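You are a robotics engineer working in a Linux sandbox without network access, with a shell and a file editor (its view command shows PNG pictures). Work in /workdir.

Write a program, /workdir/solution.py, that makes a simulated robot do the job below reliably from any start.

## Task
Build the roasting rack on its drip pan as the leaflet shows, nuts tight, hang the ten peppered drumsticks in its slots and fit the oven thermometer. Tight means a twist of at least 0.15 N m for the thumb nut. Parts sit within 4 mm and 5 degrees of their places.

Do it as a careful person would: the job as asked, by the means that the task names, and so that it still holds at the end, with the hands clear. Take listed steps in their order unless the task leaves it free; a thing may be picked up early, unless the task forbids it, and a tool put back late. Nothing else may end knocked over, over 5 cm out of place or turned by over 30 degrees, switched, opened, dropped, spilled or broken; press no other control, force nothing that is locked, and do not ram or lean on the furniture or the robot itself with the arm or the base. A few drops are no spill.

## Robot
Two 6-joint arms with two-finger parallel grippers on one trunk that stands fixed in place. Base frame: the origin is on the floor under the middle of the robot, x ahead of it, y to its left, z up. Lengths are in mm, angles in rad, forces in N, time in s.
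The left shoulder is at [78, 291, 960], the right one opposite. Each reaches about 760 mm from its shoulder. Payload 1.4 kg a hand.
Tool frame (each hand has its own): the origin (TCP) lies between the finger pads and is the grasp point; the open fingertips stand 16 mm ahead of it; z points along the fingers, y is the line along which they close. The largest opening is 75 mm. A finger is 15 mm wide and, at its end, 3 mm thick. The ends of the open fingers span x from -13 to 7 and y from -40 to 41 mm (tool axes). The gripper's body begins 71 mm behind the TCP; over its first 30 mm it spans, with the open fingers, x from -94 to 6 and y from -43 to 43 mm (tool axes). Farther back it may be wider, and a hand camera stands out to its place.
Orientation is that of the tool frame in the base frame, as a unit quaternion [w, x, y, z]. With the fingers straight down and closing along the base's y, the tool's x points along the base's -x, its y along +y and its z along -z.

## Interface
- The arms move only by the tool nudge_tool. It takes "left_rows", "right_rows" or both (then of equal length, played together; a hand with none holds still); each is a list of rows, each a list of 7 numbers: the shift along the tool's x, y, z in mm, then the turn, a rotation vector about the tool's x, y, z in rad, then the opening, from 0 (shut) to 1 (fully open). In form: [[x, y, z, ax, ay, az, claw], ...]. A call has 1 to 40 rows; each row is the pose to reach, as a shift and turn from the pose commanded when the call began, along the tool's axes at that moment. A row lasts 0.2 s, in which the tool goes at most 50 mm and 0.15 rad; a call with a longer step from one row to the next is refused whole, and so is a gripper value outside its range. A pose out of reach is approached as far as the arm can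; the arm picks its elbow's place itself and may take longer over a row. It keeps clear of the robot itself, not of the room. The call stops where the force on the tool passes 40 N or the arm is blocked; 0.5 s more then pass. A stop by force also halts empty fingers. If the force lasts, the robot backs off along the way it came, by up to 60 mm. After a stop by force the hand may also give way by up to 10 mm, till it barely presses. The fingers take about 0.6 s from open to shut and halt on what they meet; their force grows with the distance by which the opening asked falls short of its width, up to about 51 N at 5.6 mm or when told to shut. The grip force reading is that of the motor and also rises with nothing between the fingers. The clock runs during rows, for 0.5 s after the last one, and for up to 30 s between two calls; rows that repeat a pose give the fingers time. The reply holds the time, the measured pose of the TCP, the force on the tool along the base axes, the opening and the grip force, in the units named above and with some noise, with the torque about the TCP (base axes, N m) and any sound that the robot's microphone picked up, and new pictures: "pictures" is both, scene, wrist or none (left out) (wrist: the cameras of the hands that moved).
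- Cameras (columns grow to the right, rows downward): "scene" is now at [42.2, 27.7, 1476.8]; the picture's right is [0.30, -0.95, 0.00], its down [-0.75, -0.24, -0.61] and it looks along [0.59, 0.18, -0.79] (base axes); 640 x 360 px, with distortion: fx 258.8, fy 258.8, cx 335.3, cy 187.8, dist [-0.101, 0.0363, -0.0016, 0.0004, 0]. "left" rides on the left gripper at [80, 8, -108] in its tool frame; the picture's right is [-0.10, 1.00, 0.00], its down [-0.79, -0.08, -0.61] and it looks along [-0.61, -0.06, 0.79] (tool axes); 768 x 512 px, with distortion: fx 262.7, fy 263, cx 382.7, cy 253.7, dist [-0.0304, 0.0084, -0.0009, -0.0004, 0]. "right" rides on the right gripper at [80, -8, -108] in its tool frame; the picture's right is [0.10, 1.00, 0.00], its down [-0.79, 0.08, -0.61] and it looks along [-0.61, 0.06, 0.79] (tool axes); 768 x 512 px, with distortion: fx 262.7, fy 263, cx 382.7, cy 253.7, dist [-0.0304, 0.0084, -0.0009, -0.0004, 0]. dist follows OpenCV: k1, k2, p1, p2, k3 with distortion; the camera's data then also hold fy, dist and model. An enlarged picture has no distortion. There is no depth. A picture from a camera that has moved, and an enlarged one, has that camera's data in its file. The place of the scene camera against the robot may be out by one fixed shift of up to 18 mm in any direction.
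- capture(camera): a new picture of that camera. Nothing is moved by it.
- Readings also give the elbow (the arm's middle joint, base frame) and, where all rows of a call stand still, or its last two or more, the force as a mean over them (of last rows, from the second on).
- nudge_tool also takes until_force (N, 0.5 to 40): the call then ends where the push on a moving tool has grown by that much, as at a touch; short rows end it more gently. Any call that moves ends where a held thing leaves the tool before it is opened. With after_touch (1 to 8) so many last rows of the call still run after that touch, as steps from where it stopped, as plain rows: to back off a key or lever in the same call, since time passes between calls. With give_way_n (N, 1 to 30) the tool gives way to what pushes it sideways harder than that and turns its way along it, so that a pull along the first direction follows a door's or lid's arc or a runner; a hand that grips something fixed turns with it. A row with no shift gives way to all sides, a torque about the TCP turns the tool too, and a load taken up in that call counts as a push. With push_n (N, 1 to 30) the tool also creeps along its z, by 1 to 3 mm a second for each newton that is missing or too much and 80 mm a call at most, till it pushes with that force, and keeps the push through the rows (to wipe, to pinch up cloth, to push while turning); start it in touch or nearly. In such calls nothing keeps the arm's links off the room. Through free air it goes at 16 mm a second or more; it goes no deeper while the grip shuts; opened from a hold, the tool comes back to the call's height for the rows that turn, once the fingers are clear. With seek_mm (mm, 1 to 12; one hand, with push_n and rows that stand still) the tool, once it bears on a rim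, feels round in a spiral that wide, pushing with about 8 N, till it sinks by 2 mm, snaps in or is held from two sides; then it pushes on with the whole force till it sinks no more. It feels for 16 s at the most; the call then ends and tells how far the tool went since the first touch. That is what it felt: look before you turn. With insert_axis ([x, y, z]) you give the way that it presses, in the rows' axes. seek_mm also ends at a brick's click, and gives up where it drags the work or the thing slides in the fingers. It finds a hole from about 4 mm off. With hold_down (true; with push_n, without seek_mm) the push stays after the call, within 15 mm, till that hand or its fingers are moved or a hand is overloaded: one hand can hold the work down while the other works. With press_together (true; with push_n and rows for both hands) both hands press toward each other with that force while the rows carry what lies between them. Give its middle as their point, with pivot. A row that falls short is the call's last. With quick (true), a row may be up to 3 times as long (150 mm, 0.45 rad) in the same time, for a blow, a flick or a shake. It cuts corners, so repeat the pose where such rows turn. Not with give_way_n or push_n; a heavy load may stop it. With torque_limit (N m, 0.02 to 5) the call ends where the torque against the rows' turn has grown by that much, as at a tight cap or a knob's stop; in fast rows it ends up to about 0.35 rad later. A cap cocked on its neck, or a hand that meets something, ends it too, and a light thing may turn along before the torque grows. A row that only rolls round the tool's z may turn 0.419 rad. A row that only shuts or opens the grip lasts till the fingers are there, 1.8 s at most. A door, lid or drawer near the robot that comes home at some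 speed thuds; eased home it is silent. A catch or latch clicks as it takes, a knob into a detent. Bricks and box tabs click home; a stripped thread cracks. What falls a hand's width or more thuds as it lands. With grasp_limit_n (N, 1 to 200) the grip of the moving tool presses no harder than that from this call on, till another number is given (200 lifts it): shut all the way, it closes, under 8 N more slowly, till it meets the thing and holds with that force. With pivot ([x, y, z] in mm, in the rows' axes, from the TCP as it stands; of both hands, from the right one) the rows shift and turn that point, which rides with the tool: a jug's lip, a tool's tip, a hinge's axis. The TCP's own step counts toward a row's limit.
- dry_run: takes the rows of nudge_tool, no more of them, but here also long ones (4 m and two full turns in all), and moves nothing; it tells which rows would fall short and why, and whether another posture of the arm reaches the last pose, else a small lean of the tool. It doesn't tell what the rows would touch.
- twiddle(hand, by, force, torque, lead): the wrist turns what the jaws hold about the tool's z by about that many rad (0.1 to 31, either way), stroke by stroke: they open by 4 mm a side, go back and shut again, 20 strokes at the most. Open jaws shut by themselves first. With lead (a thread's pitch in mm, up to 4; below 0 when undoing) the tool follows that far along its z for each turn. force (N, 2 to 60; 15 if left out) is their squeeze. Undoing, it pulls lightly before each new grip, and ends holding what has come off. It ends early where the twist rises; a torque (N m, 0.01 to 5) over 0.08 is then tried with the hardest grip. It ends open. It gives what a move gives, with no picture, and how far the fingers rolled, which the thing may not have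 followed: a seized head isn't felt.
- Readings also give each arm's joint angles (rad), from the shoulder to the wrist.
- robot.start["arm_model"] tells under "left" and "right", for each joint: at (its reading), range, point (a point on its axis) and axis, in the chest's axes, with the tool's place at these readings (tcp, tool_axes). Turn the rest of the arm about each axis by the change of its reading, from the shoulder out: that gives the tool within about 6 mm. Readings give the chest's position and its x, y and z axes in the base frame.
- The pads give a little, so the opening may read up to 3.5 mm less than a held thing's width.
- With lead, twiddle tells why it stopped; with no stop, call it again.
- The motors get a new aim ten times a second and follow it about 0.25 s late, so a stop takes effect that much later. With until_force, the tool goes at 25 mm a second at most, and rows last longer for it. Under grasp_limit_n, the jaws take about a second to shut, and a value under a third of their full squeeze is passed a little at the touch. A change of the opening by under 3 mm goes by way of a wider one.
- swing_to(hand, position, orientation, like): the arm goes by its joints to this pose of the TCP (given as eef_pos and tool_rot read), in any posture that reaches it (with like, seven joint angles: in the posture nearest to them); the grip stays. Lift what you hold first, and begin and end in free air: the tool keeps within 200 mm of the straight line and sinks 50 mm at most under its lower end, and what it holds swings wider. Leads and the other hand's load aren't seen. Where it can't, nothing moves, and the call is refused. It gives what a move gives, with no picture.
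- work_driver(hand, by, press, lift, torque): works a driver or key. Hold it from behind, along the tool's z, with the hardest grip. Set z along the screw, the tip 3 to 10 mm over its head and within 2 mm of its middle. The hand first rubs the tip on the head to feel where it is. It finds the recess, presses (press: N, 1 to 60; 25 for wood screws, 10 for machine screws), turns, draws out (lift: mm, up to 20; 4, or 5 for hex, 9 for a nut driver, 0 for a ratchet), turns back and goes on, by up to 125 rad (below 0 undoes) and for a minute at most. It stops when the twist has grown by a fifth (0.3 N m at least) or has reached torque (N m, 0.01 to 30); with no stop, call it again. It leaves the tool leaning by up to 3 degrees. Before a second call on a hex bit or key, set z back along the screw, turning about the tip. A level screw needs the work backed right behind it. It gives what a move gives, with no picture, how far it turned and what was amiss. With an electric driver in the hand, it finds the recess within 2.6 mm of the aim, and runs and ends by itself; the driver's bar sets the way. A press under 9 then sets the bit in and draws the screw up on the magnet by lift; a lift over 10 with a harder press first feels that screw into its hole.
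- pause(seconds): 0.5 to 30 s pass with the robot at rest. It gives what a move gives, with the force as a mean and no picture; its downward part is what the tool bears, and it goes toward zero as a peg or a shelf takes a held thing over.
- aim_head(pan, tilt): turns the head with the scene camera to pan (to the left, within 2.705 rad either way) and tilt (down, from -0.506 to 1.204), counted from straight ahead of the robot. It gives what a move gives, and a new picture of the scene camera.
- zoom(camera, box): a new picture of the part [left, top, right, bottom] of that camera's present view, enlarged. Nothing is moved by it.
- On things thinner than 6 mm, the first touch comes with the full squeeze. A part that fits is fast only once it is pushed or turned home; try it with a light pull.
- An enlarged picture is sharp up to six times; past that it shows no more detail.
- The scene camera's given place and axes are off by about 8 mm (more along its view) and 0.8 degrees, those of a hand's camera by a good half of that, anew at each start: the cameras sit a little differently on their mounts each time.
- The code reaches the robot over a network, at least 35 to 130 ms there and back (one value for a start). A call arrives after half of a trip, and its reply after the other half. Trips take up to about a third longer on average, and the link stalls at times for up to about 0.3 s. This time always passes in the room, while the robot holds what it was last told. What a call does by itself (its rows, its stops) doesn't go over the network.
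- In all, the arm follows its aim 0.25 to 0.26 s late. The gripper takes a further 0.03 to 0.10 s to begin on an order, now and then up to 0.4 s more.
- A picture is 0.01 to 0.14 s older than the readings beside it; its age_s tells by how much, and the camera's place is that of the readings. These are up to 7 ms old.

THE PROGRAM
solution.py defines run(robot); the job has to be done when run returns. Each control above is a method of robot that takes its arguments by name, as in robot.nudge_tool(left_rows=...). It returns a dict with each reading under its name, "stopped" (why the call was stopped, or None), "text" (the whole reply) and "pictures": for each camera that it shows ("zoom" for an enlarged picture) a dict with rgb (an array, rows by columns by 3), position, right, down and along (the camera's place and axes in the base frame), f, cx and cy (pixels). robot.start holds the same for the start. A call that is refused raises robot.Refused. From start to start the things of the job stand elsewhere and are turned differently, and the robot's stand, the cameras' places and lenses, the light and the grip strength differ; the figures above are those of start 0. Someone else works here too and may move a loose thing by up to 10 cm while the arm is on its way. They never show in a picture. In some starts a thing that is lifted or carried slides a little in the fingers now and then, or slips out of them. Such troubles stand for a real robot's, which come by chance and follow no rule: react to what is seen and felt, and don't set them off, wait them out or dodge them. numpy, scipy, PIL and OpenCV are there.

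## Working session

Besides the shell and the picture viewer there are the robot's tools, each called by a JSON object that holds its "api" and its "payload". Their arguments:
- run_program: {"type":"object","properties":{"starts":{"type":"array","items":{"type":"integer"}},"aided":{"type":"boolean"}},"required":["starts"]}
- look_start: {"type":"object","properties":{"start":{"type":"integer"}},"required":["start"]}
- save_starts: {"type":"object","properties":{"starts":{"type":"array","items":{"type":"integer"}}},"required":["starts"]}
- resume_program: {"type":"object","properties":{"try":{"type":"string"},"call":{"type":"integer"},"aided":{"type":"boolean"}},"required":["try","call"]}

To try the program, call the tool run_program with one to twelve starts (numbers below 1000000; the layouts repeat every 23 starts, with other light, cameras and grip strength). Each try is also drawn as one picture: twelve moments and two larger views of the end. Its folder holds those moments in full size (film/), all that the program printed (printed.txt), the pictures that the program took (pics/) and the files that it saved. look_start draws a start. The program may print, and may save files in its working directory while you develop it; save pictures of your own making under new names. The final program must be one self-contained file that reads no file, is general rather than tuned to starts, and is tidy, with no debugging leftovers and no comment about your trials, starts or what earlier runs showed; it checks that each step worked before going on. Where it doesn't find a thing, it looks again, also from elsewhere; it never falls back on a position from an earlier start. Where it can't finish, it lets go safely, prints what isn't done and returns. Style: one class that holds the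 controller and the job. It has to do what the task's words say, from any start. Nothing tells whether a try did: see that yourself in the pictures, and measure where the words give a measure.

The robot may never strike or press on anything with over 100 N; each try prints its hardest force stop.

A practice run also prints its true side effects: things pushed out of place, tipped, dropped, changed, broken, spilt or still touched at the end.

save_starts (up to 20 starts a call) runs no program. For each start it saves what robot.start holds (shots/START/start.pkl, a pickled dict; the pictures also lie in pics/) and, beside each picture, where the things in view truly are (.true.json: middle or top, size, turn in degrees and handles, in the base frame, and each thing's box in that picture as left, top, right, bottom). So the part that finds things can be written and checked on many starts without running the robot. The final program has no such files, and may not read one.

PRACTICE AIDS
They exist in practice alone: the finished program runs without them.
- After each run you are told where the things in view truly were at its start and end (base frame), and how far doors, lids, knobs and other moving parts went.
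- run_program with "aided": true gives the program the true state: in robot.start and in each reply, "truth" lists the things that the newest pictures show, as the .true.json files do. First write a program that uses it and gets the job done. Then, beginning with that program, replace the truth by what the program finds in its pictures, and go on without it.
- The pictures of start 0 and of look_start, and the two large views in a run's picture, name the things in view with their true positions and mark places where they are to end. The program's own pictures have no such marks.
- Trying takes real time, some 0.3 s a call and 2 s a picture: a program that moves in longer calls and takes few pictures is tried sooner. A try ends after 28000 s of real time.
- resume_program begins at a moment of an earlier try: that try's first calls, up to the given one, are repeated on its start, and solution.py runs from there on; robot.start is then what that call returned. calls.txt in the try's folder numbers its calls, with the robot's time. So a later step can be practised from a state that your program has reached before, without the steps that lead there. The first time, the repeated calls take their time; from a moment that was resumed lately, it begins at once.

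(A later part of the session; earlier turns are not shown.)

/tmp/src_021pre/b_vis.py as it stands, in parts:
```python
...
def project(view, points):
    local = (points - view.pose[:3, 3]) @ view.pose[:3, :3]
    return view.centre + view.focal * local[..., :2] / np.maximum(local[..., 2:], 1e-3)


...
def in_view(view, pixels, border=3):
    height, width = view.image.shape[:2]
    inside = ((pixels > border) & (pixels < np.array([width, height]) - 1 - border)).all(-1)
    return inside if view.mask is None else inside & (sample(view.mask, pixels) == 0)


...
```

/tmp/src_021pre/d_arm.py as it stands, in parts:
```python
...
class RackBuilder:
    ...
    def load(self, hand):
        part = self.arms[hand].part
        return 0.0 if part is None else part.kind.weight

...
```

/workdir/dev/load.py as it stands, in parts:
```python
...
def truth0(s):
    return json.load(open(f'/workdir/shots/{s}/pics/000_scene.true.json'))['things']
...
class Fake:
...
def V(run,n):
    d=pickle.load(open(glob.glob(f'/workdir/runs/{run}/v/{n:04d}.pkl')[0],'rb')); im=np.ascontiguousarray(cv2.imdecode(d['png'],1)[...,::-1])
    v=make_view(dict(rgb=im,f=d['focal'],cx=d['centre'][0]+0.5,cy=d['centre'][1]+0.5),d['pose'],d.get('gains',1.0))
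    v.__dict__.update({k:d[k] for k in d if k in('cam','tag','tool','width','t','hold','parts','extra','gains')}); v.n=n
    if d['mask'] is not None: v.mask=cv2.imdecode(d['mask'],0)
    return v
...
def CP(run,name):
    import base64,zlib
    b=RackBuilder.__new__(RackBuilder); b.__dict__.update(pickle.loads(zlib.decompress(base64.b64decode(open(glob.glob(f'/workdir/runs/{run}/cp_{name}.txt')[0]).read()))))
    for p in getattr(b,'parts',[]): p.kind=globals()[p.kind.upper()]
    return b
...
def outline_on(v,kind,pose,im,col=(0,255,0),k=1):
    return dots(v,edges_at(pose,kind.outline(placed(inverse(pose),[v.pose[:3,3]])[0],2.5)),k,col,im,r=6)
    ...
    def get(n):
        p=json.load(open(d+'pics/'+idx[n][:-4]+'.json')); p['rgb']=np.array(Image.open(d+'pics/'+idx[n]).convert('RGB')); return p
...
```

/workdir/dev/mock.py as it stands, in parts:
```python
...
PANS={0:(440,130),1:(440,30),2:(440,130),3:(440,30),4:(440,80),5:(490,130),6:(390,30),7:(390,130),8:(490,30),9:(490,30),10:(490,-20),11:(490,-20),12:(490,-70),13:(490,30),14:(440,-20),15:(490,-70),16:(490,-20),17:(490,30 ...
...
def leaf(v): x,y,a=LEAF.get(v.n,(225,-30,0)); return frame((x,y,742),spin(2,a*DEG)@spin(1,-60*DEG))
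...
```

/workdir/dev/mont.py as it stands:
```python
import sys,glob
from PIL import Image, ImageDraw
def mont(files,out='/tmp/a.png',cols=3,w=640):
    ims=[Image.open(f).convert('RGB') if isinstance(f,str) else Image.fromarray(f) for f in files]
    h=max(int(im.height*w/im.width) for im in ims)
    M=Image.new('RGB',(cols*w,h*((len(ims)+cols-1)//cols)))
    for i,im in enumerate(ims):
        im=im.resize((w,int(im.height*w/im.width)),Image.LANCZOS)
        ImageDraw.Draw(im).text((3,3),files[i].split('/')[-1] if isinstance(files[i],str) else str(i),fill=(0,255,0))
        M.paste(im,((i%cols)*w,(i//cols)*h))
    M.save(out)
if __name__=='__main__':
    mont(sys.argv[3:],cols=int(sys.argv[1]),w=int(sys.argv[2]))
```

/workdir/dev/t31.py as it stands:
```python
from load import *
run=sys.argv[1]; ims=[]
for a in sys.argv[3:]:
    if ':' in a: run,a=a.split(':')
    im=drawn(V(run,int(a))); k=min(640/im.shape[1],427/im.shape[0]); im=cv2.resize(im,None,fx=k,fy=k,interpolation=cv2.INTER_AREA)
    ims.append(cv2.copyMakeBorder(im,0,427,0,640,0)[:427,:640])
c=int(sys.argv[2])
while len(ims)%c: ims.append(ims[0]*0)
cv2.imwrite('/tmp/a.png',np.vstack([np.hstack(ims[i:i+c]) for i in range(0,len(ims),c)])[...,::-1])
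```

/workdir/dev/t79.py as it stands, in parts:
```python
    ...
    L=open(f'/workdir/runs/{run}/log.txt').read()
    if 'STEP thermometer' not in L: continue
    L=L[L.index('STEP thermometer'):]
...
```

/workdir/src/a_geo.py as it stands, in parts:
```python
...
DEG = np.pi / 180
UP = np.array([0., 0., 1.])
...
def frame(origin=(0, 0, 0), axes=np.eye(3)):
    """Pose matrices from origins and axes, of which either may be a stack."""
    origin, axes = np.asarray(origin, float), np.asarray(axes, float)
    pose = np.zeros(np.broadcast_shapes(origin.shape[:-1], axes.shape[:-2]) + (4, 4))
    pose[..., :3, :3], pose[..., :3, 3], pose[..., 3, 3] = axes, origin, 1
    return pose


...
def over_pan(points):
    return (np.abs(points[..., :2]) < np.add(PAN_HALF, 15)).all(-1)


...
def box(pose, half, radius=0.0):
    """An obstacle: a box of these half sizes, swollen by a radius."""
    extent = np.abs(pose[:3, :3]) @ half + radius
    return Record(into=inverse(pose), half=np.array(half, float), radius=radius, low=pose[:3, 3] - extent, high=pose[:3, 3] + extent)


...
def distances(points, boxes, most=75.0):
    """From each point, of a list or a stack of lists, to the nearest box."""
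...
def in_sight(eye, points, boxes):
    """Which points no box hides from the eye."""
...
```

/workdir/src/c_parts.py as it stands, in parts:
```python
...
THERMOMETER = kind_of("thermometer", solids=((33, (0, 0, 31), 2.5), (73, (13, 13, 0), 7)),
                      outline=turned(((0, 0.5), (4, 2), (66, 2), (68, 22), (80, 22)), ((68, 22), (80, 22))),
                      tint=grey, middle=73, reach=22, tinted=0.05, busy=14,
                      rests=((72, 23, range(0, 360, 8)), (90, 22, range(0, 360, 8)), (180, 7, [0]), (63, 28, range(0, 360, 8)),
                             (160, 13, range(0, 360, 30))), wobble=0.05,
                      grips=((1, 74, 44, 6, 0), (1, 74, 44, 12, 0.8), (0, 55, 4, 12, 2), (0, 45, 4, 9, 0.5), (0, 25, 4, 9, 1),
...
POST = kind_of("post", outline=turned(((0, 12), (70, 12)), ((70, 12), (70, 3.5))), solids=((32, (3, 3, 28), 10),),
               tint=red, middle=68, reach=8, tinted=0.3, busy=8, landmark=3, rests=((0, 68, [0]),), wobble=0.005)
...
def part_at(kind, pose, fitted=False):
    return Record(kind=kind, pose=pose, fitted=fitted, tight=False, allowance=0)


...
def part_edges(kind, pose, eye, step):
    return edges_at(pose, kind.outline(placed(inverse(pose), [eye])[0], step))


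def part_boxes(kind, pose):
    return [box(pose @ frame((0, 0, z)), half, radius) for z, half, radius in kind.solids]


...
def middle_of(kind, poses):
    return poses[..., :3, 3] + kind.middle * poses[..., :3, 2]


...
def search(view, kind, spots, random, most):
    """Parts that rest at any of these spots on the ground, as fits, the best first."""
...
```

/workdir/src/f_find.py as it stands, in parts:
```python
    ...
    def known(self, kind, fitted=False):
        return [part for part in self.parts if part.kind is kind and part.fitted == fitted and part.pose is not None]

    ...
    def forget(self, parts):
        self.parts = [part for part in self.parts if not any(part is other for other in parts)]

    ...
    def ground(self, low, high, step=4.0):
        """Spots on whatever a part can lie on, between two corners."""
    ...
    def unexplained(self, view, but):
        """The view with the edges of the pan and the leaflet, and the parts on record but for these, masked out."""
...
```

```bash
cd /workdir/runs; f() { sed -e "s/<run_path>.Trouble://; s/'insist', 'fit_with_checkpoints', 'fit', 'fit', //" | cut -c1-190; }; for r in 55 62 46; do echo == $r; grep "stock thermo" 020_start$r/log.txt | f| head -8; awk '/STEP thermo/{f=1} f' 020_start$r/log.txt | grep -E "PICK|RECOVER|close|picked|hand found|fitted thermo|hold|mouth|!" | f | head -24; done
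```

```text
== 55
[13 14s] stock thermometer [ 288.4 -220.2  753. ] t155 y-159
[299 528s] stock thermometer 
[313 574s] stock thermometer [ 288.3 -219.3  753.1] t154 y-161
[1401 3018s] stock thermometer 
[1474 3187s] stock thermometer 
[1559 3455s] stock thermometer 
[1587 3534s] stock thermometer 
[1606 3595s] stock thermometer 
[1377 2940s] PICK right thermometer [ 288.3 -219.3  753.1] t154 y-161 at 30.8 d12 h30 l66 r-37 -> [-120. -201.  750.] t72 h89 l-8 r0
[1382 2972s]   close True [ 275.8 -232.   756.5] t146 y-168
[1382 2972s]   picked False right [ 268.4 -224.4  837.2] F [-6.1 -0.7  2.2] w 20.1
[1382 2972s] PICK right thermometer [ 275.8 -232.   756.5] t146 y-168 at 30.8 d12 h24 l66 r-38 -> [-120. -201.  750.] t72 h89 l2 r0
[1387 3005s] RECOVER  a thermometer is no longer where it was ['push_in', 'bring', 'pick_up', 'pick_up', 'close_look', 'close_look']
[1393 3016s]   fitted thermometer scene 0.06 [  3.6   0.3 874.1] off [3.6 0.3 8.1] [-0.1 -0.1 -0. ] TRUE [([167.0, -402.0, 758.0], -72.0, 65)]
[1452 3121s]   hand found thermometer [-192.4   96.2  763.6] t69 y180
[1452 3121s] PICK right thermometer [-192.4   96.2  763.6] t69 y180 at 74.0 d6 h179 l-9 r0 -> [-155. -120.  750.] t72 h-59 l-12 r0
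[1459 3166s] RECOVER  a thermometer is no longer where it was ['push_in', 'bring', 'pick_up', 'pick_up', 'close_look', 'close_look']
[1466 3185s]   fitted thermometer scene 0.06 [  3.3   1.7 874. ] off [3.3 1.7 8. ] [0.1 0.  0. ] TRUE [([167.0, -402.0, 758.0], -72.0, 65)]
[1525 3305s]   hand found thermometer [-191.    -3.7  768.3] t68 y-179
[1525 3305s] PICK right thermometer [-191.    -3.7  768.3] t68 y-179 at 74.0 d12 h160 l9 r-40 -> [-155. -120.  750.] t72 h-59 l-1 r0
[1532 3345s]   close True [-186.7    5.5  771. ] t62 y-180
[1532 3345s]   picked False right [-194.7  -28.5  821.5] F [-1.8 -3.3  1.2] w 60.0
[1532 3345s] PICK left thermometer [-186.7    5.5  771. ] t62 y-180 at 74.0 d6 h-151 l8 r40 -> [-155.  150.  750.] t72 h59 l-12 r0
[1540 3399s]   close False [-192.1  -76.6  767.9] t65 y180
[1540 3399s]   picked False left [-198.7   27.5  819.5] F [-2.1  2.9  2.1] w 60.0
[1540 3399s] PICK right thermometer [-192.1  -76.6  767.9] t65 y180 at 74.0 d12 h-22 l-13 r39 -> [-120. -201.  750.] t72 h89 l2 r0
[1545 3443s] RECOVER  a thermometer is no longer where it was ['push_in', 'bring', 'pick_up', 'pick_up', 'close_look', 'close_look']
[1551 3453s]   fitted thermometer scene 0.06 [  3.5  -0.2 873.9] off [ 3.5 -0.2  7.9] [-0.1 -0.  -0. ] TRUE [([167.0, -402.0, 758.0], -72.0, 65)]
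[1570 3488s]   hand found thermometer [-202.6  105.8  762.4] t91 y180
[1570 3488s] PICK left thermometer [-202.6  105.8  762.4] t91 y180 at 74.0 d12 h0 l1 r-30 -> [-155.  150.  750.] t72 h-124 l-18 r14
[1573 3522s] RECOVER  a thermometer is no longer where it was ['push_in', 'bring', 'pick_up', 'pick_up', 'close_look', 'close_look']
[1579 3532s]   fitted thermometer scene 0.06 [  3.5   1.2 874.2] off [3.5 1.2 8.2] [ 0.  -0.1 -0. ] TRUE [([167.0, -402.0, 758.0], -72.0, 65)]
== 62
[13 14s] stock thermometer [ 301.2 -420.6  762.1] t89 y-17
[242 432s] stock thermometer [ 306.3 -423.6  762.9] t71 y-13
[1220 2549s] stock thermometer [ 325.4 -386.5  746.9] t179 y130
[1233 2563s] stock thermometer [ 305.5 -377.5  761.9] t91 y154
[1246 2578s] stock thermometer [ 49.5  60.7 929. ] t91 y-81
[1265 2630s] stock thermometer [203.   92.1 762. ] t90 y-79
[1284 2681s] stock thermometer 
[1302 2707s] stock thermometer 
[1194 2492s] PICK right thermometer [ 306.3 -423.6  762.9] t71 y-13 at 30.8 d12 h20 l47 r-34 -> [-156.  207.  772.] t90 h59 l50 r0
[1199 2524s]   close True [ 306.3 -425.2  760.9] t73 y-13
[1204 2537s] RECOVER  the fingers shut to 0.0 mm on a thermometer ['push_in', 'bring', 'pick_up', 'pick_up']
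[1212 2547s]   fitted thermometer scene 0.08 [  2.9   4.3 873.1] off [2.9 4.3 7.1] [-0.2 -0.3  0. ] TRUE [([324.0, -389.0, 780.0], 48.0, 180)]
[1220 2549s] RECOVER  no thermometer is within reach ['push_in', 'bring', 'next_move', 'clearing_move']
[1225 2561s]   fitted thermometer scene 0.07 [  2.8   3.  874.1] off [2.8 3.  8.1] [-0.1 -0.1  0. ] TRUE [([324.0, -389.0, 780.0], 48.0, 180)]
[1233 2563s] RECOVER  no thermometer is within reach ['push_in', 'bring', 'next_move', 'clearing_move']
[1238 2576s]   fitted thermometer scene 0.08 [  3.6   4.7 872.8] off [3.6 4.7 6.8] [-0.2 -0.1 -0. ] TRUE [([324.0, -389.0, 780.0], 48.0, 180)]
[1246 2578s] PICK left thermometer [ 49.5  60.7 929. ] t91 y-81 at 45.0 d9 h-81 l8 r29 -> [-155.  210.  750.] t72 h59 l28 r0
[1251 2616s] RECOVER  a thermometer is no longer where it was ['push_in', 'bring', 'pick_up', 'pick_up', 'close_look', 'close_look']
[1257 2628s]   fitted thermometer scene 0.08 [  2.8   5.1 872.9] off [2.8 5.1 6.9] [-0.2 -0.1 -0. ] TRUE [([324.0, -389.0, 780.0], 48.0, 180)]
[1265 2630s] PICK left thermometer [203.   92.1 762. ] t90 y-79 at 8.0 d11 h100 l-19 r-29 -> [-120.  343.  772.] t90 h89 l-19 r0
[1270 2668s]   close False [332.9 211.3 762.3] t88 y110
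[1270 2668s]   picked False left [171.2 162.6 819.8] F [-6.9  1.6  1.6] w 19.9
[1270 2668s] RECOVER  no thermometer is within reach ['push_in', 'bring', 'next_move', 'clearing_move']
[1276 2679s]   fitted thermometer scene 0.07 [  3.4  -3.8 873. ] off [ 3.4 -3.8  7. ] [ 0.7 -0.2 -0. ] TRUE [([324.0, -389.0, 780.0], 48.0, 180)]
[1288 2695s]   hand found thermometer [ 321.4 -391.5  746.8] t179 y-171
[1288 2695s] RECOVER  no thermometer is within reach ['push_in', 'bring', 'next_move', 'clearing_move']
[1294 2705s]   fitted thermometer scene 0.08 [  2.9   3.8 874.2] off [2.9 3.8 8.2] [-0.3 -0.1  0. ] TRUE [([324.0, -389.0, 780.0], 48.0, 180)]
[1306 2722s]   hand found thermometer [-51.8 -70.8 920.1] t160 y87
[1306 2722s] PICK left thermometer [-51.8 -70.8 920.1] t160 y87 at 45.0 d9 h-79 l40 r4 -> [-120.  343.  772.] t90 h89 l-30 r0
[1309 2754s] RECOVER  a thermometer is no longer where it was ['push_in', 'bring', 'pick_up', 'pick_up', 'close_look', 'close_look']
[1315 2766s]   fitted thermometer scene 0.07 [  3.1  -3.4 873.5] off [ 3.1 -3.4  7.5] [ 0.   0.1 -0. ] TRUE [([324.0, -389.0, 780.0], 48.0, 180)]
[1350 2822s]   hand found thermometer [ 311.3 -386.5  752.8] t157 y163
== 46
[16 13s] stock thermometer [ 184.3 -416.   753.1] t162 y177
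[230 412s] stock thermometer [ 185.6 -415.6  753. ] t162 y178
[1131 2351s] stock thermometer [ 222.1 -424.4  746.9] t179 y148
[1102 2299s] PICK right thermometer [ 207.6 -414.3  753. ] t162 y-179 at 25.0 d9 h1 l32 r0 -> [-120. -403.  772.] t90 h-90 l-40 r0
[1107 2326s]   close True [ 210.2 -418.2  749.9] t162 y-176
[1112 2338s] RECOVER  the fingers shut to 0.0 mm on a thermometer ['push_in', 'bring', 'pick_up', 'pick_up']
[1120 2349s]   fitted thermometer scene 0.07 [ -1.2   5.3 868.1] off [-1.2  5.3  2.1] [ 0.3 -0.2  0. ] TRUE [([220.5, -425.2, 780.0], -74.0, 180)]
[1131 2351s] PICK right thermometer [ 222.1 -424.4  746.9] t179 y148 at 25.0 d9 h32 l49 r0 -> [-120. -403.  772.] t90 h-90 l-40 r0
[1134 2382s]   close True [ 222.4 -422.1  745.8] t180 y-116
[1139 2396s]   picked True right [ 217.1 -425.1  878.2] F [ 4.2 -0.3 -4. ] w 3.2
[1147 2410s] PICK left thermometer [-120.  -330.   771.8] t90 y90 at 74.0 d6 h-90 l20 r0 -> [-120.  111.  750.] t72 h-90 l2 r0
[1151 2441s]   close True [-122.7 -324.8  772. ] t90 y90
[1157 2458s]   picked True left [-125.  -318.8  849.6] F [-1.6  4.4 -0.7] w 42.1
[1157 2458s] RECOVER  no free way for the left arm ['push_in', 'bring', 'set_down', 'travel', 'route', 'route']
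[1165 2486s] PICK left thermometer [-122.7 -324.8  772. ] t90 y90 at 74.0 d6 h-90 l20 r0 -> [-85. 120. 750.] t72 h-60 l2 r0
[1170 2519s]   close True [-120.1 -328.8  771.8] t90 y90
[1175 2533s]   picked True left [-122.5 -324.8  850.6] F [-8.1 14.8 -1.7] w 42.1
[1175 2533s] RECOVER  no free way for the left arm ['push_in', 'bring', 'set_down', 'travel', 'route', 'route']
[1183 2562s] PICK right thermometer [-120.1 -328.8  771.8] t90 y90 at 74.0 d12 h89 l-40 r0 -> [  0.   0. 866.] t0 h45 l50 r0
[1186 2598s]   close True [-118.7 -347.   771.6] t73 y90
[1186 2598s]   picked False right [-121.4 -303.9  827.9] F [-0.2 -1.   1.5] w 59.4
[1186 2598s] PICK right thermometer [-118.7 -347.   771.6] t73 y90 at 74.0 d6 h90 l-23 r0 -> [  0.   0. 866.] t0 h45 l50 r0
[1189 2630s]   close True [-118.9 -345.5  770.8] t72 y91
[1193 2641s]   picked True right [-118.5 -345.1  854.7] F [-0.4  0.5 -3.2] w 42.1
[1196 2646s]   hold 73 0.56 [ 1.1  0.  -3.4] [-0.1  1.2  0.2] w 42.1 tilt 1.8
[1197 2646s]   mouth 73 0.94 [ 0.7  0.6 -0. ]
[1213 2676s]   fitted thermometer scene 0.48 [  1.8   1.3 864.3] off [ 1.8  1.3 -1.7] [-0.2  0.5 -0. ] TRUE [([-1.2, 1.1, 908.0], 142.0, 0)]
```

```bash
cd /workdir/dev; python - <<'E'
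from load import *
ims=[]
for run,n,c in (('020_start55',13,(167,-402,770)),('020_start55',299,(167,-402,770)),('020_start50',13,(90,-335,770)),('020_start50',257,(90,-335,770))):
    v=V(run,n); u=project(v,np.array(c,float)).astype(int); im=cv2.copyMakeBorder(v.image,200,200,200,200,0)[u[1]+100:u[1]+300,u[0]+70:u[0]+330]
    ims.append(cv2.resize(im,None,fx=2.4,fy=2.4,interpolation=cv2.INTER_CUBIC))
cv2.imwrite('/tmp/a.png',np.vstack([np.hstack(ims[:2]),np.hstack(ims[2:])])[...,::-1])
E
```

```text
(no output)
```

View /tmp/a.png

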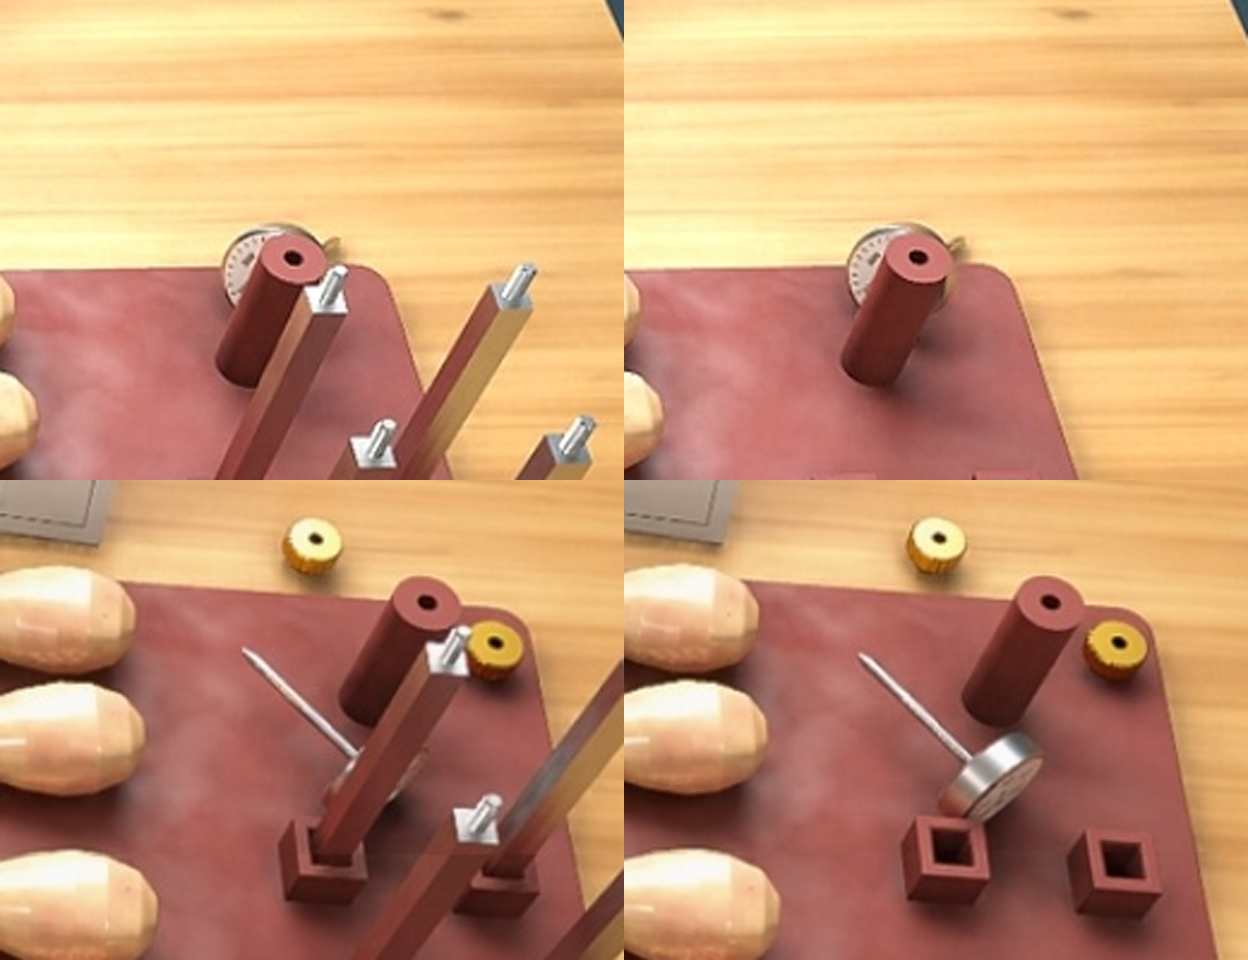

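```bash
cd /workdir/dev; python - <<'E'
from load import *
import mock,re
res={}
for f in sorted(glob.glob('/workdir/runs/*/log.txt')):
    L=open(f).read()
    if 'STEP thermometer' in L:
        run=f.split('/')[-2]; 
        try: lay=int(re.search(r'start(\d+)',run).group(1))%23
        except Exception: lay=-1
        T=L[L.index('STEP thermometer'):]
        res.setdefault(lay,[]).append('%s:%s p%d r%d'%(run[:3],'OK' if re.search(r'fitted thermometer.*90[789]\.\d\]',T) else 'no',T.count('picked True'),T.count('RECOVER')))
for n in range(23):
    t=[t for t in truth0(n) if 'therm' in t['name']]
    s=' '.join('%s %s'%(k,np.round(np.array(v)-([*mock.PANS[n],0] if k=='centre' else 0),0).tolist() if k in('centre','size') else v) for k,v in t[0].items() if k in('centre','size','yaw','tilt')) if t else ''
    print(n,s,res.get(n,''))
E
grep -h -m1 -i "thermo" ../runs/020_start62/*.txt | head -5 | cut -c1-300; cat t80.py | cut -c1-200
```

```text
0 centre [195.0, -416.0, 784.0] size [44.0, 44.0, 80.0] yaw -63.0 tilt 163 ['017:OK p2 r0', '020:OK p4 r9']
1 centre [169.0, -376.0, 762.0] size [44.0, 44.0, 80.0] yaw 93.0 tilt 90 ['017:no p3 r3']
2 centre [195.0, -326.0, 758.0] size [44.0, 44.0, 80.0] yaw -168.0 tilt 65 ['018:OK p2 r0']
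3 centre [179.0, -341.0, 758.0] size [44.0, 44.0, 80.0] yaw 84.0 tilt 65 ['018:OK p2 r1']
4 centre [90.0, -335.0, 772.0] size [44.0, 44.0, 80.0] yaw -51.0 tilt 90 
5 centre [-201.0, -574.0, 780.0] size [44.0, 44.0, 80.0] yaw 160.0 tilt 180 ['017:OK p2 r0']
6 centre [151.0, -376.0, 772.0] size [44.0, 44.0, 80.0] yaw 150.0 tilt 90 ['018:no p2 r1']
7 centre [-121.0, -352.0, 772.0] size [44.0, 44.0, 80.0] yaw 85.0 tilt 90 ['017:OK p2 r0']
8 centre [179.0, -487.0, 780.0] size [44.0, 44.0, 80.0] yaw -22.0 tilt 180 ['018:OK p3 r0']
9 centre [167.0, -402.0, 758.0] size [44.0, 44.0, 80.0] yaw -72.0 tilt 65 ['020:no p0 r6']
10 centre [291.0, -450.0, 780.0] size [44.0, 44.0, 80.0] yaw 154.0 tilt 180 ['017:OK p3 r1']
11 centre [-166.0, -404.0, 762.0] size [44.0, 44.0, 80.0] yaw -68.0 tilt 90 ['018:OK p1 r1']
12 centre [-164.0, -313.0, 772.0] size [44.0, 44.0, 80.0] yaw 160.0 tilt 90 ['017:OK p2 r0']
13 centre [6.0, -535.0, 780.0] size [44.0, 44.0, 80.0] yaw -123.0 tilt 180 ['018:no p0 r0']
14 centre [-171.0, -362.0, 758.0] size [44.0, 44.0, 80.0] yaw 86.0 tilt 65 ['018:OK p1 r0']
15 centre [81.0, -310.0, 772.0] size [44.0, 44.0, 80.0] yaw -114.0 tilt 90 ['018:OK p2 r0']
16 centre [276.0, -417.0, 752.0] size [44.0, 44.0, 80.0] yaw -114.0 tilt 73 ['017:no p0 r8', '020:no p0 r8']
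17 centre [193.0, -359.0, 784.0] size [44.0, 44.0, 80.0] yaw 145.0 tilt 160 ['017:OK p3 r0', '020:OK p2 r0']
18 centre [216.0, -210.0, 762.0] size [44.0, 44.0, 80.0] yaw 46.0 tilt 90 ['020:OK p2 r0']
19 centre [180.0, -336.0, 758.0] size [44.0, 44.0, 80.0] yaw 7.0 tilt 65 ['018:no p3 r1', '020:OK p3 r0']
[13 14s] stock thermometer [ 301.2 -420.6  762.1] t89 y-17
Stopped, since no thermometer is within reach. Not done: 1 thermometer.
from mock import *
import mock
mock.PANS.update({20:(440,30),21:(490,30),22:(390,80)})
mock.THERM.update({20:(127,-533,747,180,0),21:(-163,-370,772,72,-103),22:(136,-430,767,64,171),6:(212,-316,747,180,0),8:(181,-489,747,180,0),13:(5,-535,747,180,0),19:(163,-312,771,66,162),2:(174,-340,
_t=mock.truth0; mock.truth0=lambda n:_t(min(n,19))
for n in map(int,sys.argv[1:]):
    b=Mock(n,NUTS.get(n,())); b.quiet=True; b.get_ready()
    b.forget(b.known(LEG)+b.known(DRUMSTICK)+b.known(PLATE))
    for k,pl in STEPS[:-1]: b.parts.append(Record(kind=k,pose=pl,fitted=True,tight=True,allowance=0))
    b.quiet=False; print(n); t=time.time()
    try: b.insist(b.fit,*STEPS[-1])
    except Trouble as e: print('FAILED',e)
    print('   cpu %d'%(time.time()-t),flush=True)Traceback (most recent call last):
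  File "<stdin>", line 13, in <module>
  File "/workdir/dev/load.py", line 8, in truth0
    return json.load(open(f'/workdir/shots/{s}/pics/000_scene.true.json'))['things']
                     ~~~~^^^^^^^^^^^^^^^^^^^^^^^^^^^^^^^^^^^^^^^^^^^^^^^^
FileNotFoundError: [Errno 2] No such file or directory: '/workdir/shots/20/pics/000_scene.true.json'
```

```bash
cd /workdir/dev; awk '/STEP thermo/{f=1} f' ../runs/020_start55/log.txt | grep -E "aim_hand|look " | sed -n 1,22p | cut -c1-70 | paste - - ; python t31.py 020_start55 3 1381 1452 1525 1570 020_start62:1246 1306 1199 1198 1265 >/dev/null 2>&1 || ls ../runs/020_start55/v | awk -F. '$1>1375 && $1<1460' | tr '\n' ' '
```

```text
[1381 2972s]   look right UNMATCHED	[1386 3005s]   look right UNMATCHED
[1402 3030s]   aim_hand [ 276. -232.  756.] right	[1403 3030s]   look right 47 0.62 [2.6 0.4 3.1] [ 0.1 -0.7 -0. ]
[1404 3033s]   aim_hand [ 276. -232.  756.] right	[1407 3034s]   look right 59 0.53 [1.2 1.4 2.4] [ 0.2 -0.4  0.3]
[1408 3039s]   aim_hand [ 150. -430.  750.] right	[1411 3040s]   look right UNMATCHED
[1412 3047s]   aim_hand [ 150. -430.  750.] right	[1415 3048s]   look right UNMATCHED
[1416 3054s]   aim_hand [ -90. -430.  750.] right	[1419 3055s]   look right UNMATCHED
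[1420 3060s]   aim_hand [ -90. -430.  750.] right	[1423 3061s]   look right 57 0.56 [-0.7  0.1  0.5] [ 0.2  0.1 -0.5]
[1424 3066s]   aim_hand [ 150. -200.  750.] right	[1427 3067s]   look right 49 0.58 [ 4.1 -0.5  1.9] [ 0.4 -0.4  0.9]
[1428 3072s]   aim_hand [ 150. -200.  750.] right	[1431 3073s]   look right 50 0.51 [1.1 0.6 2.6] [ 0.3 -0.4  0.2]
[1432 3078s]   aim_hand [ -90. -200.  750.] right	[1435 3079s]   look right 41 0.53 [ 1.1 -0.3  0.6] [-0.1 -0.2 -0.3]
[1436 3084s]   aim_hand [ -90. -200.  750.] right	[1439 3085s]   look right UNMATCHED
```

View /tmp/a.png

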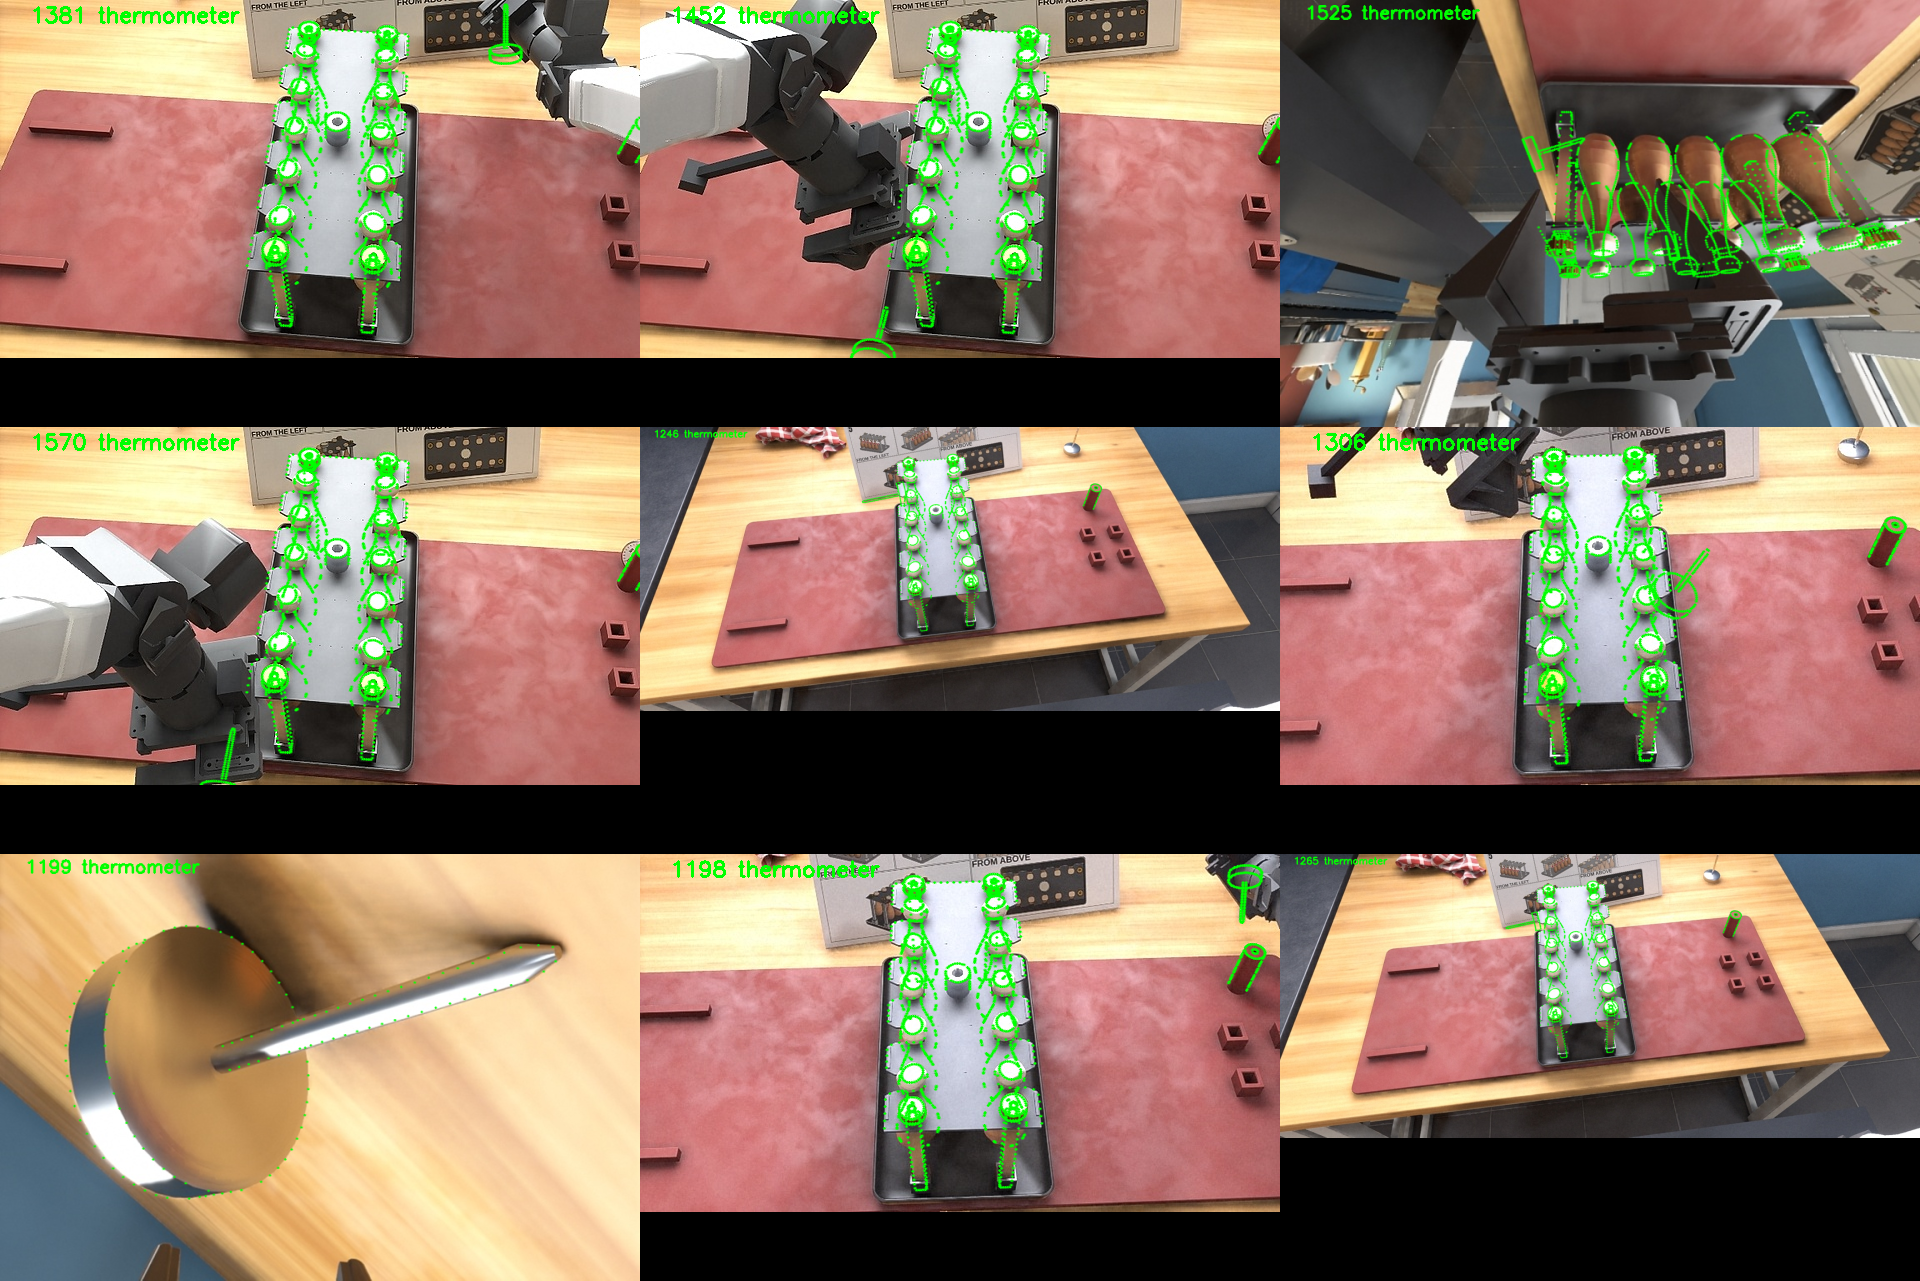

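```bash
cd /workdir/dev; python t31.py 020_start55 2 1409 1413 1417 1421; ls ../runs/020_start62/film | tr '\n' ' '; awk '$1>=1194 && $1<=1206' ../runs/020_start62/calls.txt | tr '\n' ';'; grep -A8 "^\[1199" ../runs/020_start62/log.txt | cut -c1-160
```

```text
00_0s.png 01_1556s.png 02_2180s.png 03_2375s.png 04_2547s.png 05_2576s.png 06_2628s.png 07_2695s.png 08_2766s.png 09_2800s.png 10_2822s.png 11_2832s.png 1194 2491.5 s pause;1195 2523.0 s nudge_tool;1196 2523.1 s capture;1197 2524.4 s aim_head;1198 2524.5 s zoom;1199 2524.9 s zoom;1200 2528.1 s nudge_tool;1201 2530.7 s nudge_tool;1202 2533.3 s nudge_tool;1203 2535.9 s nudge_tool;1204 2536.9 s nudge_tool;1205 2537.9 s nudge_tool;1206 2539.7 s nudge_tool;[1199 2524s]   close True [ 306.3 -425.2  760.9] t73 y-13
[1203 2536s]   settle 3 [ 2.2 -0.   3.5]
[1204 2537s] RECOVER <run_path>.Trouble: the fingers shut to 0.0 mm on a thermometer ['insist', 'fit_with_checkpoints', 'fit', 'fit', 'push_in', 'bring', 'pick_
[1209 2545s] STEP thermometer [  0.   0. 866.]
[1209 2545s]   reclaim?
[1212 2547s]   fitted thermometer scene 0.08 [  2.9   4.3 873.1] off [2.9 4.3 7.1] [-0.2 -0.3  0. ] TRUE [([324.0, -389.0, 780.0], 48.0, 180)]
[1220 2549s] stock thermometer [ 325.4 -386.5  746.9] t179 y130
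[1220 2549s] RECOVER <run_path>.Trouble: no thermometer is within reach ['insist', 'fit_with_checkpoints', 'fit', 'fit', 'push_in', 'bring', 'next_move', 'clear
[1222 2560s] STEP thermometer [  0.   0. 866.]
```

View /tmp/a.png

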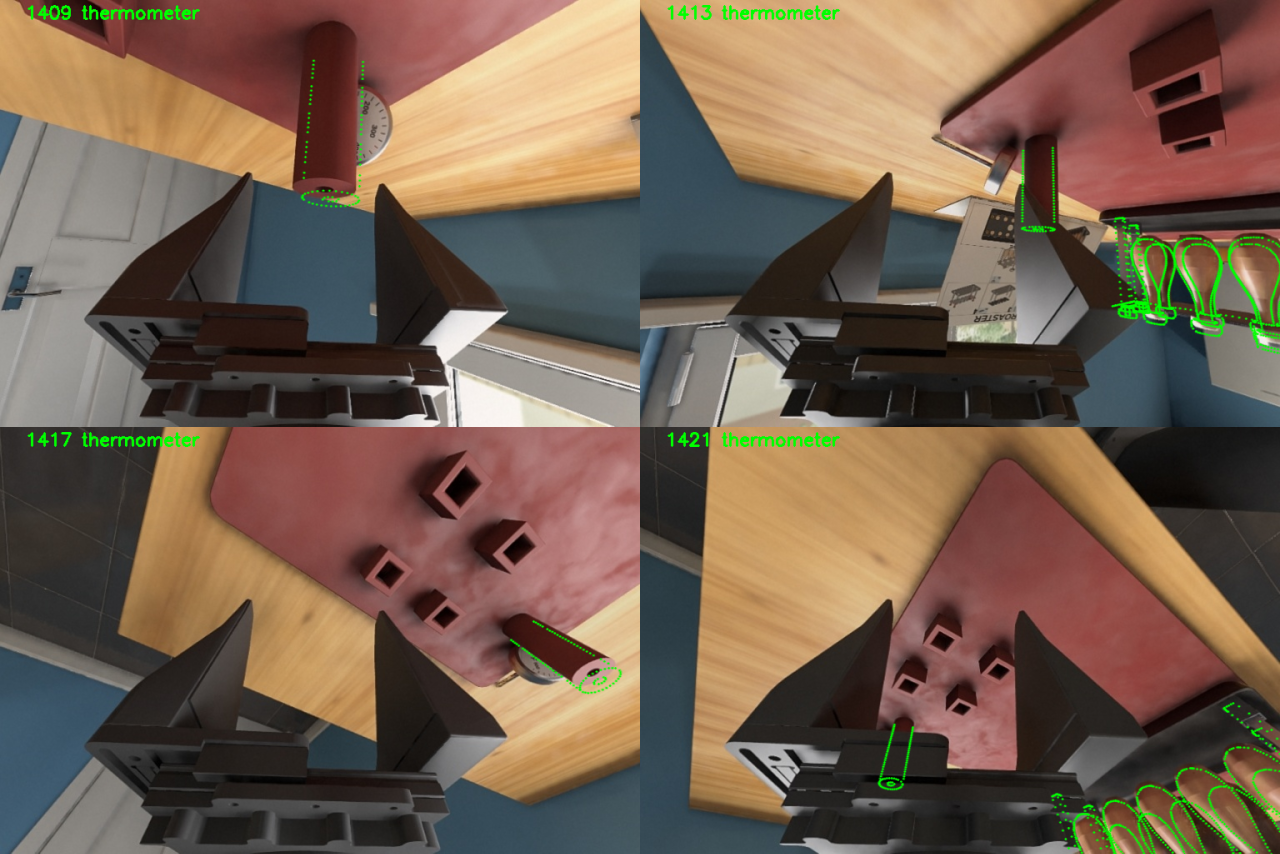

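```bash
cd /workdir/dev; cat > t100.py <<'E'
from load import *
import load,mock
P=pickle.load(open('/tmp/panos.pkl','rb'))+[('020_start55',n,'thermometer',0) for n in (1401,1474,1559)]
def desc(k,p): return '(%d,%d,%d,t%d,y%d)'%(*middle_of(k,p).round(),np.arccos(np.clip(p[2,2],-1,1))/DEG,np.arctan2(p[1,2],p[0,2])/DEG)
seen=set()
for run,n,tag,w in P:
    lay=int(run.split('start')[1])%23
    if (run,n) in seen or tag=='leg' or lay!=9 and (tag!='nut' or n%2 or (lay,) in seen): continue
    seen|={(run,n),(lay,)}
    try: b=CP(run,'plate')
    except Exception: continue
    b.mat=np.eye(4); b.random=np.random.default_rng(0); b.vain_spots=[]
    if not hasattr(b,'leaflet'): b.n=lay; b.leaflet=mock.leaf(b)
    v=V(run,n); b.parts=[part_at(globals()[k.upper()],p,over_pan(p[:3,3])) for k,p in v.parts if k not in('thermometer',)]
    if not b.known(POST): continue
    eye=v.pose[:3,3]; post=part_boxes(POST,b.known(POST)[0].pose)
    spots=b.ground((50,-480),(250,-300)); hid=spots[distances(spots+20*UP,post)>8]
    hid=hid[~in_sight(eye,hid+20*UP,[box(b.known(POST)[0].pose@frame((0,0,35)),(22,22,45))])]
    rest=b.unexplained(v,()); t=time.time(); out=''
    for f in search(rest,THERMOMETER,hid,b.random,1)[:4]:
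        e=part_edges(THERMOMETER,f.pose,eye,2.5); sh=in_view(rest,project(rest,e[:,:3])).mean()
        out+=' %s %.2f/%.2f h%d v%.2f'%(desc(THERMOMETER,f.pose),f.score,f.share,f.hits,sh)
    print(run[:3],lay,n,len(hid),out,flush=True)
E
OMP_NUM_THREADS=1 timeout 560 python t100.py | cut -c1-200
```

```text
017 0 220 263  (184,-418,753,t162,y178) 0.57/0.91 h111 v0.90 (165,-409,772,t93,y160) 0.53/0.79 h81 v0.88 (174,-413,762,t92,y160) 0.52/0.81 h83 v0.88 (189,-418,762,t99,y160) 0.52/0.68 h79 v1.00
017 1 206 294  (163,-379,763,t73,y-96) 0.30/0.63 h54 v0.71 (154,-374,773,t74,y-96) 0.30/0.62 h53 v0.70 (149,-361,773,t71,y-103) 0.24/0.46 h47 v0.83 (188,-377,762,t91,y-1) 0.23/0.65 h60 v0.70
017 7 332 259 
017 10 224 315 
017 12 208 321 
017 16 204 312 
018 20 238 305 
018 21 268 308 
018 22 276 271  (134,-422,778,t65,y171) 0.52/0.69 h68 v1.00 (134,-420,778,t59,y-167) 0.43/0.63 h71 v1.00 (136,-424,778,t61,y128) 0.40/0.56 h50 v1.00 (144,-428,763,t155,y-27) 0.39/0.69 h72 v1.00
018 3 212 299  (147,-346,773,t67,y143) 0.30/0.61 h51 v0.81 (144,-344,778,t59,y104) 0.26/0.69 h52 v0.69 (151,-350,763,t161,y0) 0.24/0.48 h49 v0.88 (182,-371,768,t61,y-85) 0.20/0.38 h38 v0.94
018 13 228 319 
018 14 224 299 
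018 15 182 332 
018 19 318 326 
020 9 13 304  (141,-359,778,t61,y-125) 0.27/0.49 h47 v0.76 (147,-368,773,t70,y-112) 0.27/0.56 h42 v0.61 (148,-370,772,t88,y-95) 0.25/0.58 h47 v0.65 (144,-359,778,t61,y-118) 0.24/0.46 h44 v0.77
020 9 299 301  (156,-364,773,t74,y-98) 0.31/0.50 h47 v0.81 (143,-361,778,t59,y-124) 0.25/0.51 h46 v0.75 (146,-369,772,t88,y-97) 0.25/0.57 h46 v0.63 (144,-363,772,t84,y-104) 0.25/0.49 h45 v0.75
020 9 313 300  (142,-361,778,t59,y-126) 0.28/0.53 h50 v0.76 (147,-367,773,t72,y-111) 0.27/0.54 h41 v0.64 (163,-370,763,t72,y-101) 0.25/0.49 h45 v0.74 (142,-360,772,t86,y-105) 0.24/0.42 h35 v0.80
020 17 240 310  (183,-359,753,t160,y-178) 0.65/0.93 h118 v0.97 (175,-355,763,t160,y-177) 0.62/0.92 h114 v0.95 (173,-355,762,t97,y161) 0.52/0.66 h72 v0.94 (161,-350,763,t158,y-179) 0.41/0.67 h81 v0.90
020 8 304 311 
020 9 1401 300  (142,-359,778,t60,y-126) 0.28/0.54 h51 v0.76 (141,-369,778,t63,y-122) 0.25/0.58 h42 v0.60 (141,-359,772,t85,y-107) 0.24/0.44 h37 v0.79 (148,-356,773,t70,y-110) 0.24/0.45 h46 v0.83
020 9 1474 300  (140,-368,778,t64,y-124) 0.27/0.55 h38 v0.59 (148,-355,773,t70,y-112) 0.25/0.50 h51 v0.85 (156,-366,773,t72,y-101) 0.24/0.54 h50 v0.74 (164,-370,763,t72,y-101) 0.24/0.55 h47 v0.74
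020 9 1559 300  (148,-366,773,t71,y-109) 0.26/0.56 h44 v0.67 (155,-366,773,t71,y-103) 0.25/0.48 h44 v0.73 (164,-370,763,t72,y-100) 0.25/0.52 h44 v0.74 (145,-359,778,t60,y-119) 0.24/0.48 h47 v0.79
```

```bash
cd /workdir/dev; cat > t101.py <<'E'
from load import *
import load,mock
def desc(k,p): return '(%d,%d,%d,t%d,y%d)'%(*middle_of(k,p).round(),np.arccos(np.clip(p[2,2],-1,1))/DEG,np.arctan2(p[1,2],p[0,2])/DEG)
run='020_start55'; b=CP(run,'hung'); b.random=np.random.default_rng(0); b.forget(b.known(THERMOMETER)); ims=[]
for n in (1409,1413,1417,1486,1490):
    try: v=V(run,n)
    except Exception: continue
    if v.cam=='scene': continue
    rest=b.unexplained(v,()); out=''
    for spots in (b.ground((-20,-600),(320,-260)),b.ground((110,-420),(190,-340),3)):
        F=search(rest,THERMOMETER,spots,b.random,1); out+=' || '
        for f in F[:2]: out+=' %s %.2f/%.2f h%d'%(desc(THERMOMETER,f.pose),f.score,f.share,f.hits)
    print(n,v.pose[:3,3].round(),out)
    im=v.image.copy(); im[rest.mask>0]//=2
    if F: outline_on(v,THERMOMETER,F[0].pose,im)
    u=project(v,np.array([150,-385,770.])).astype(int); ims.append(cv2.resize(cv2.copyMakeBorder(im,200,200,200,200,0)[u[1]+110:u[1]+290,u[0]+90:u[0]+310],None,fx=2.5,fy=2.5))
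cv2.imwrite('/tmp/a.png',np.hstack(ims[:3])[...,::-1])
E
OMP_NUM_THREADS=1 timeout 560 python t101.py | cut -c1-250
```

```text
1409 [  56. -299.  845.]  ||  (196,-577,753,t160,y91) 0.31/0.38 h49 (-16,-547,753,t160,y92) 0.29/0.32 h31 || 
1413 [  22. -524.  847.]  ||  (312,-301,761,t88,y-137) 0.37/0.54 h41 (319,-315,762,t88,y8) 0.32/0.48 h53 || 
1417 [-111. -390.  932.]  ||  (27,-573,763,t74,y18) 0.26/0.35 h38 (15,-574,768,t63,y19) 0.25/0.28 h36 ||  (166,-390,763,t69,y74) 0.19/0.34 h32 (149,-388,773,t70,y76) 0.18/0.31 h27
1490 [  59. -294.  847.]  ||  (-16,-548,752,t158,y88) 0.27/0.36 h35 (199,-579,753,t160,y90) 0.25/0.32 h39 || 
```

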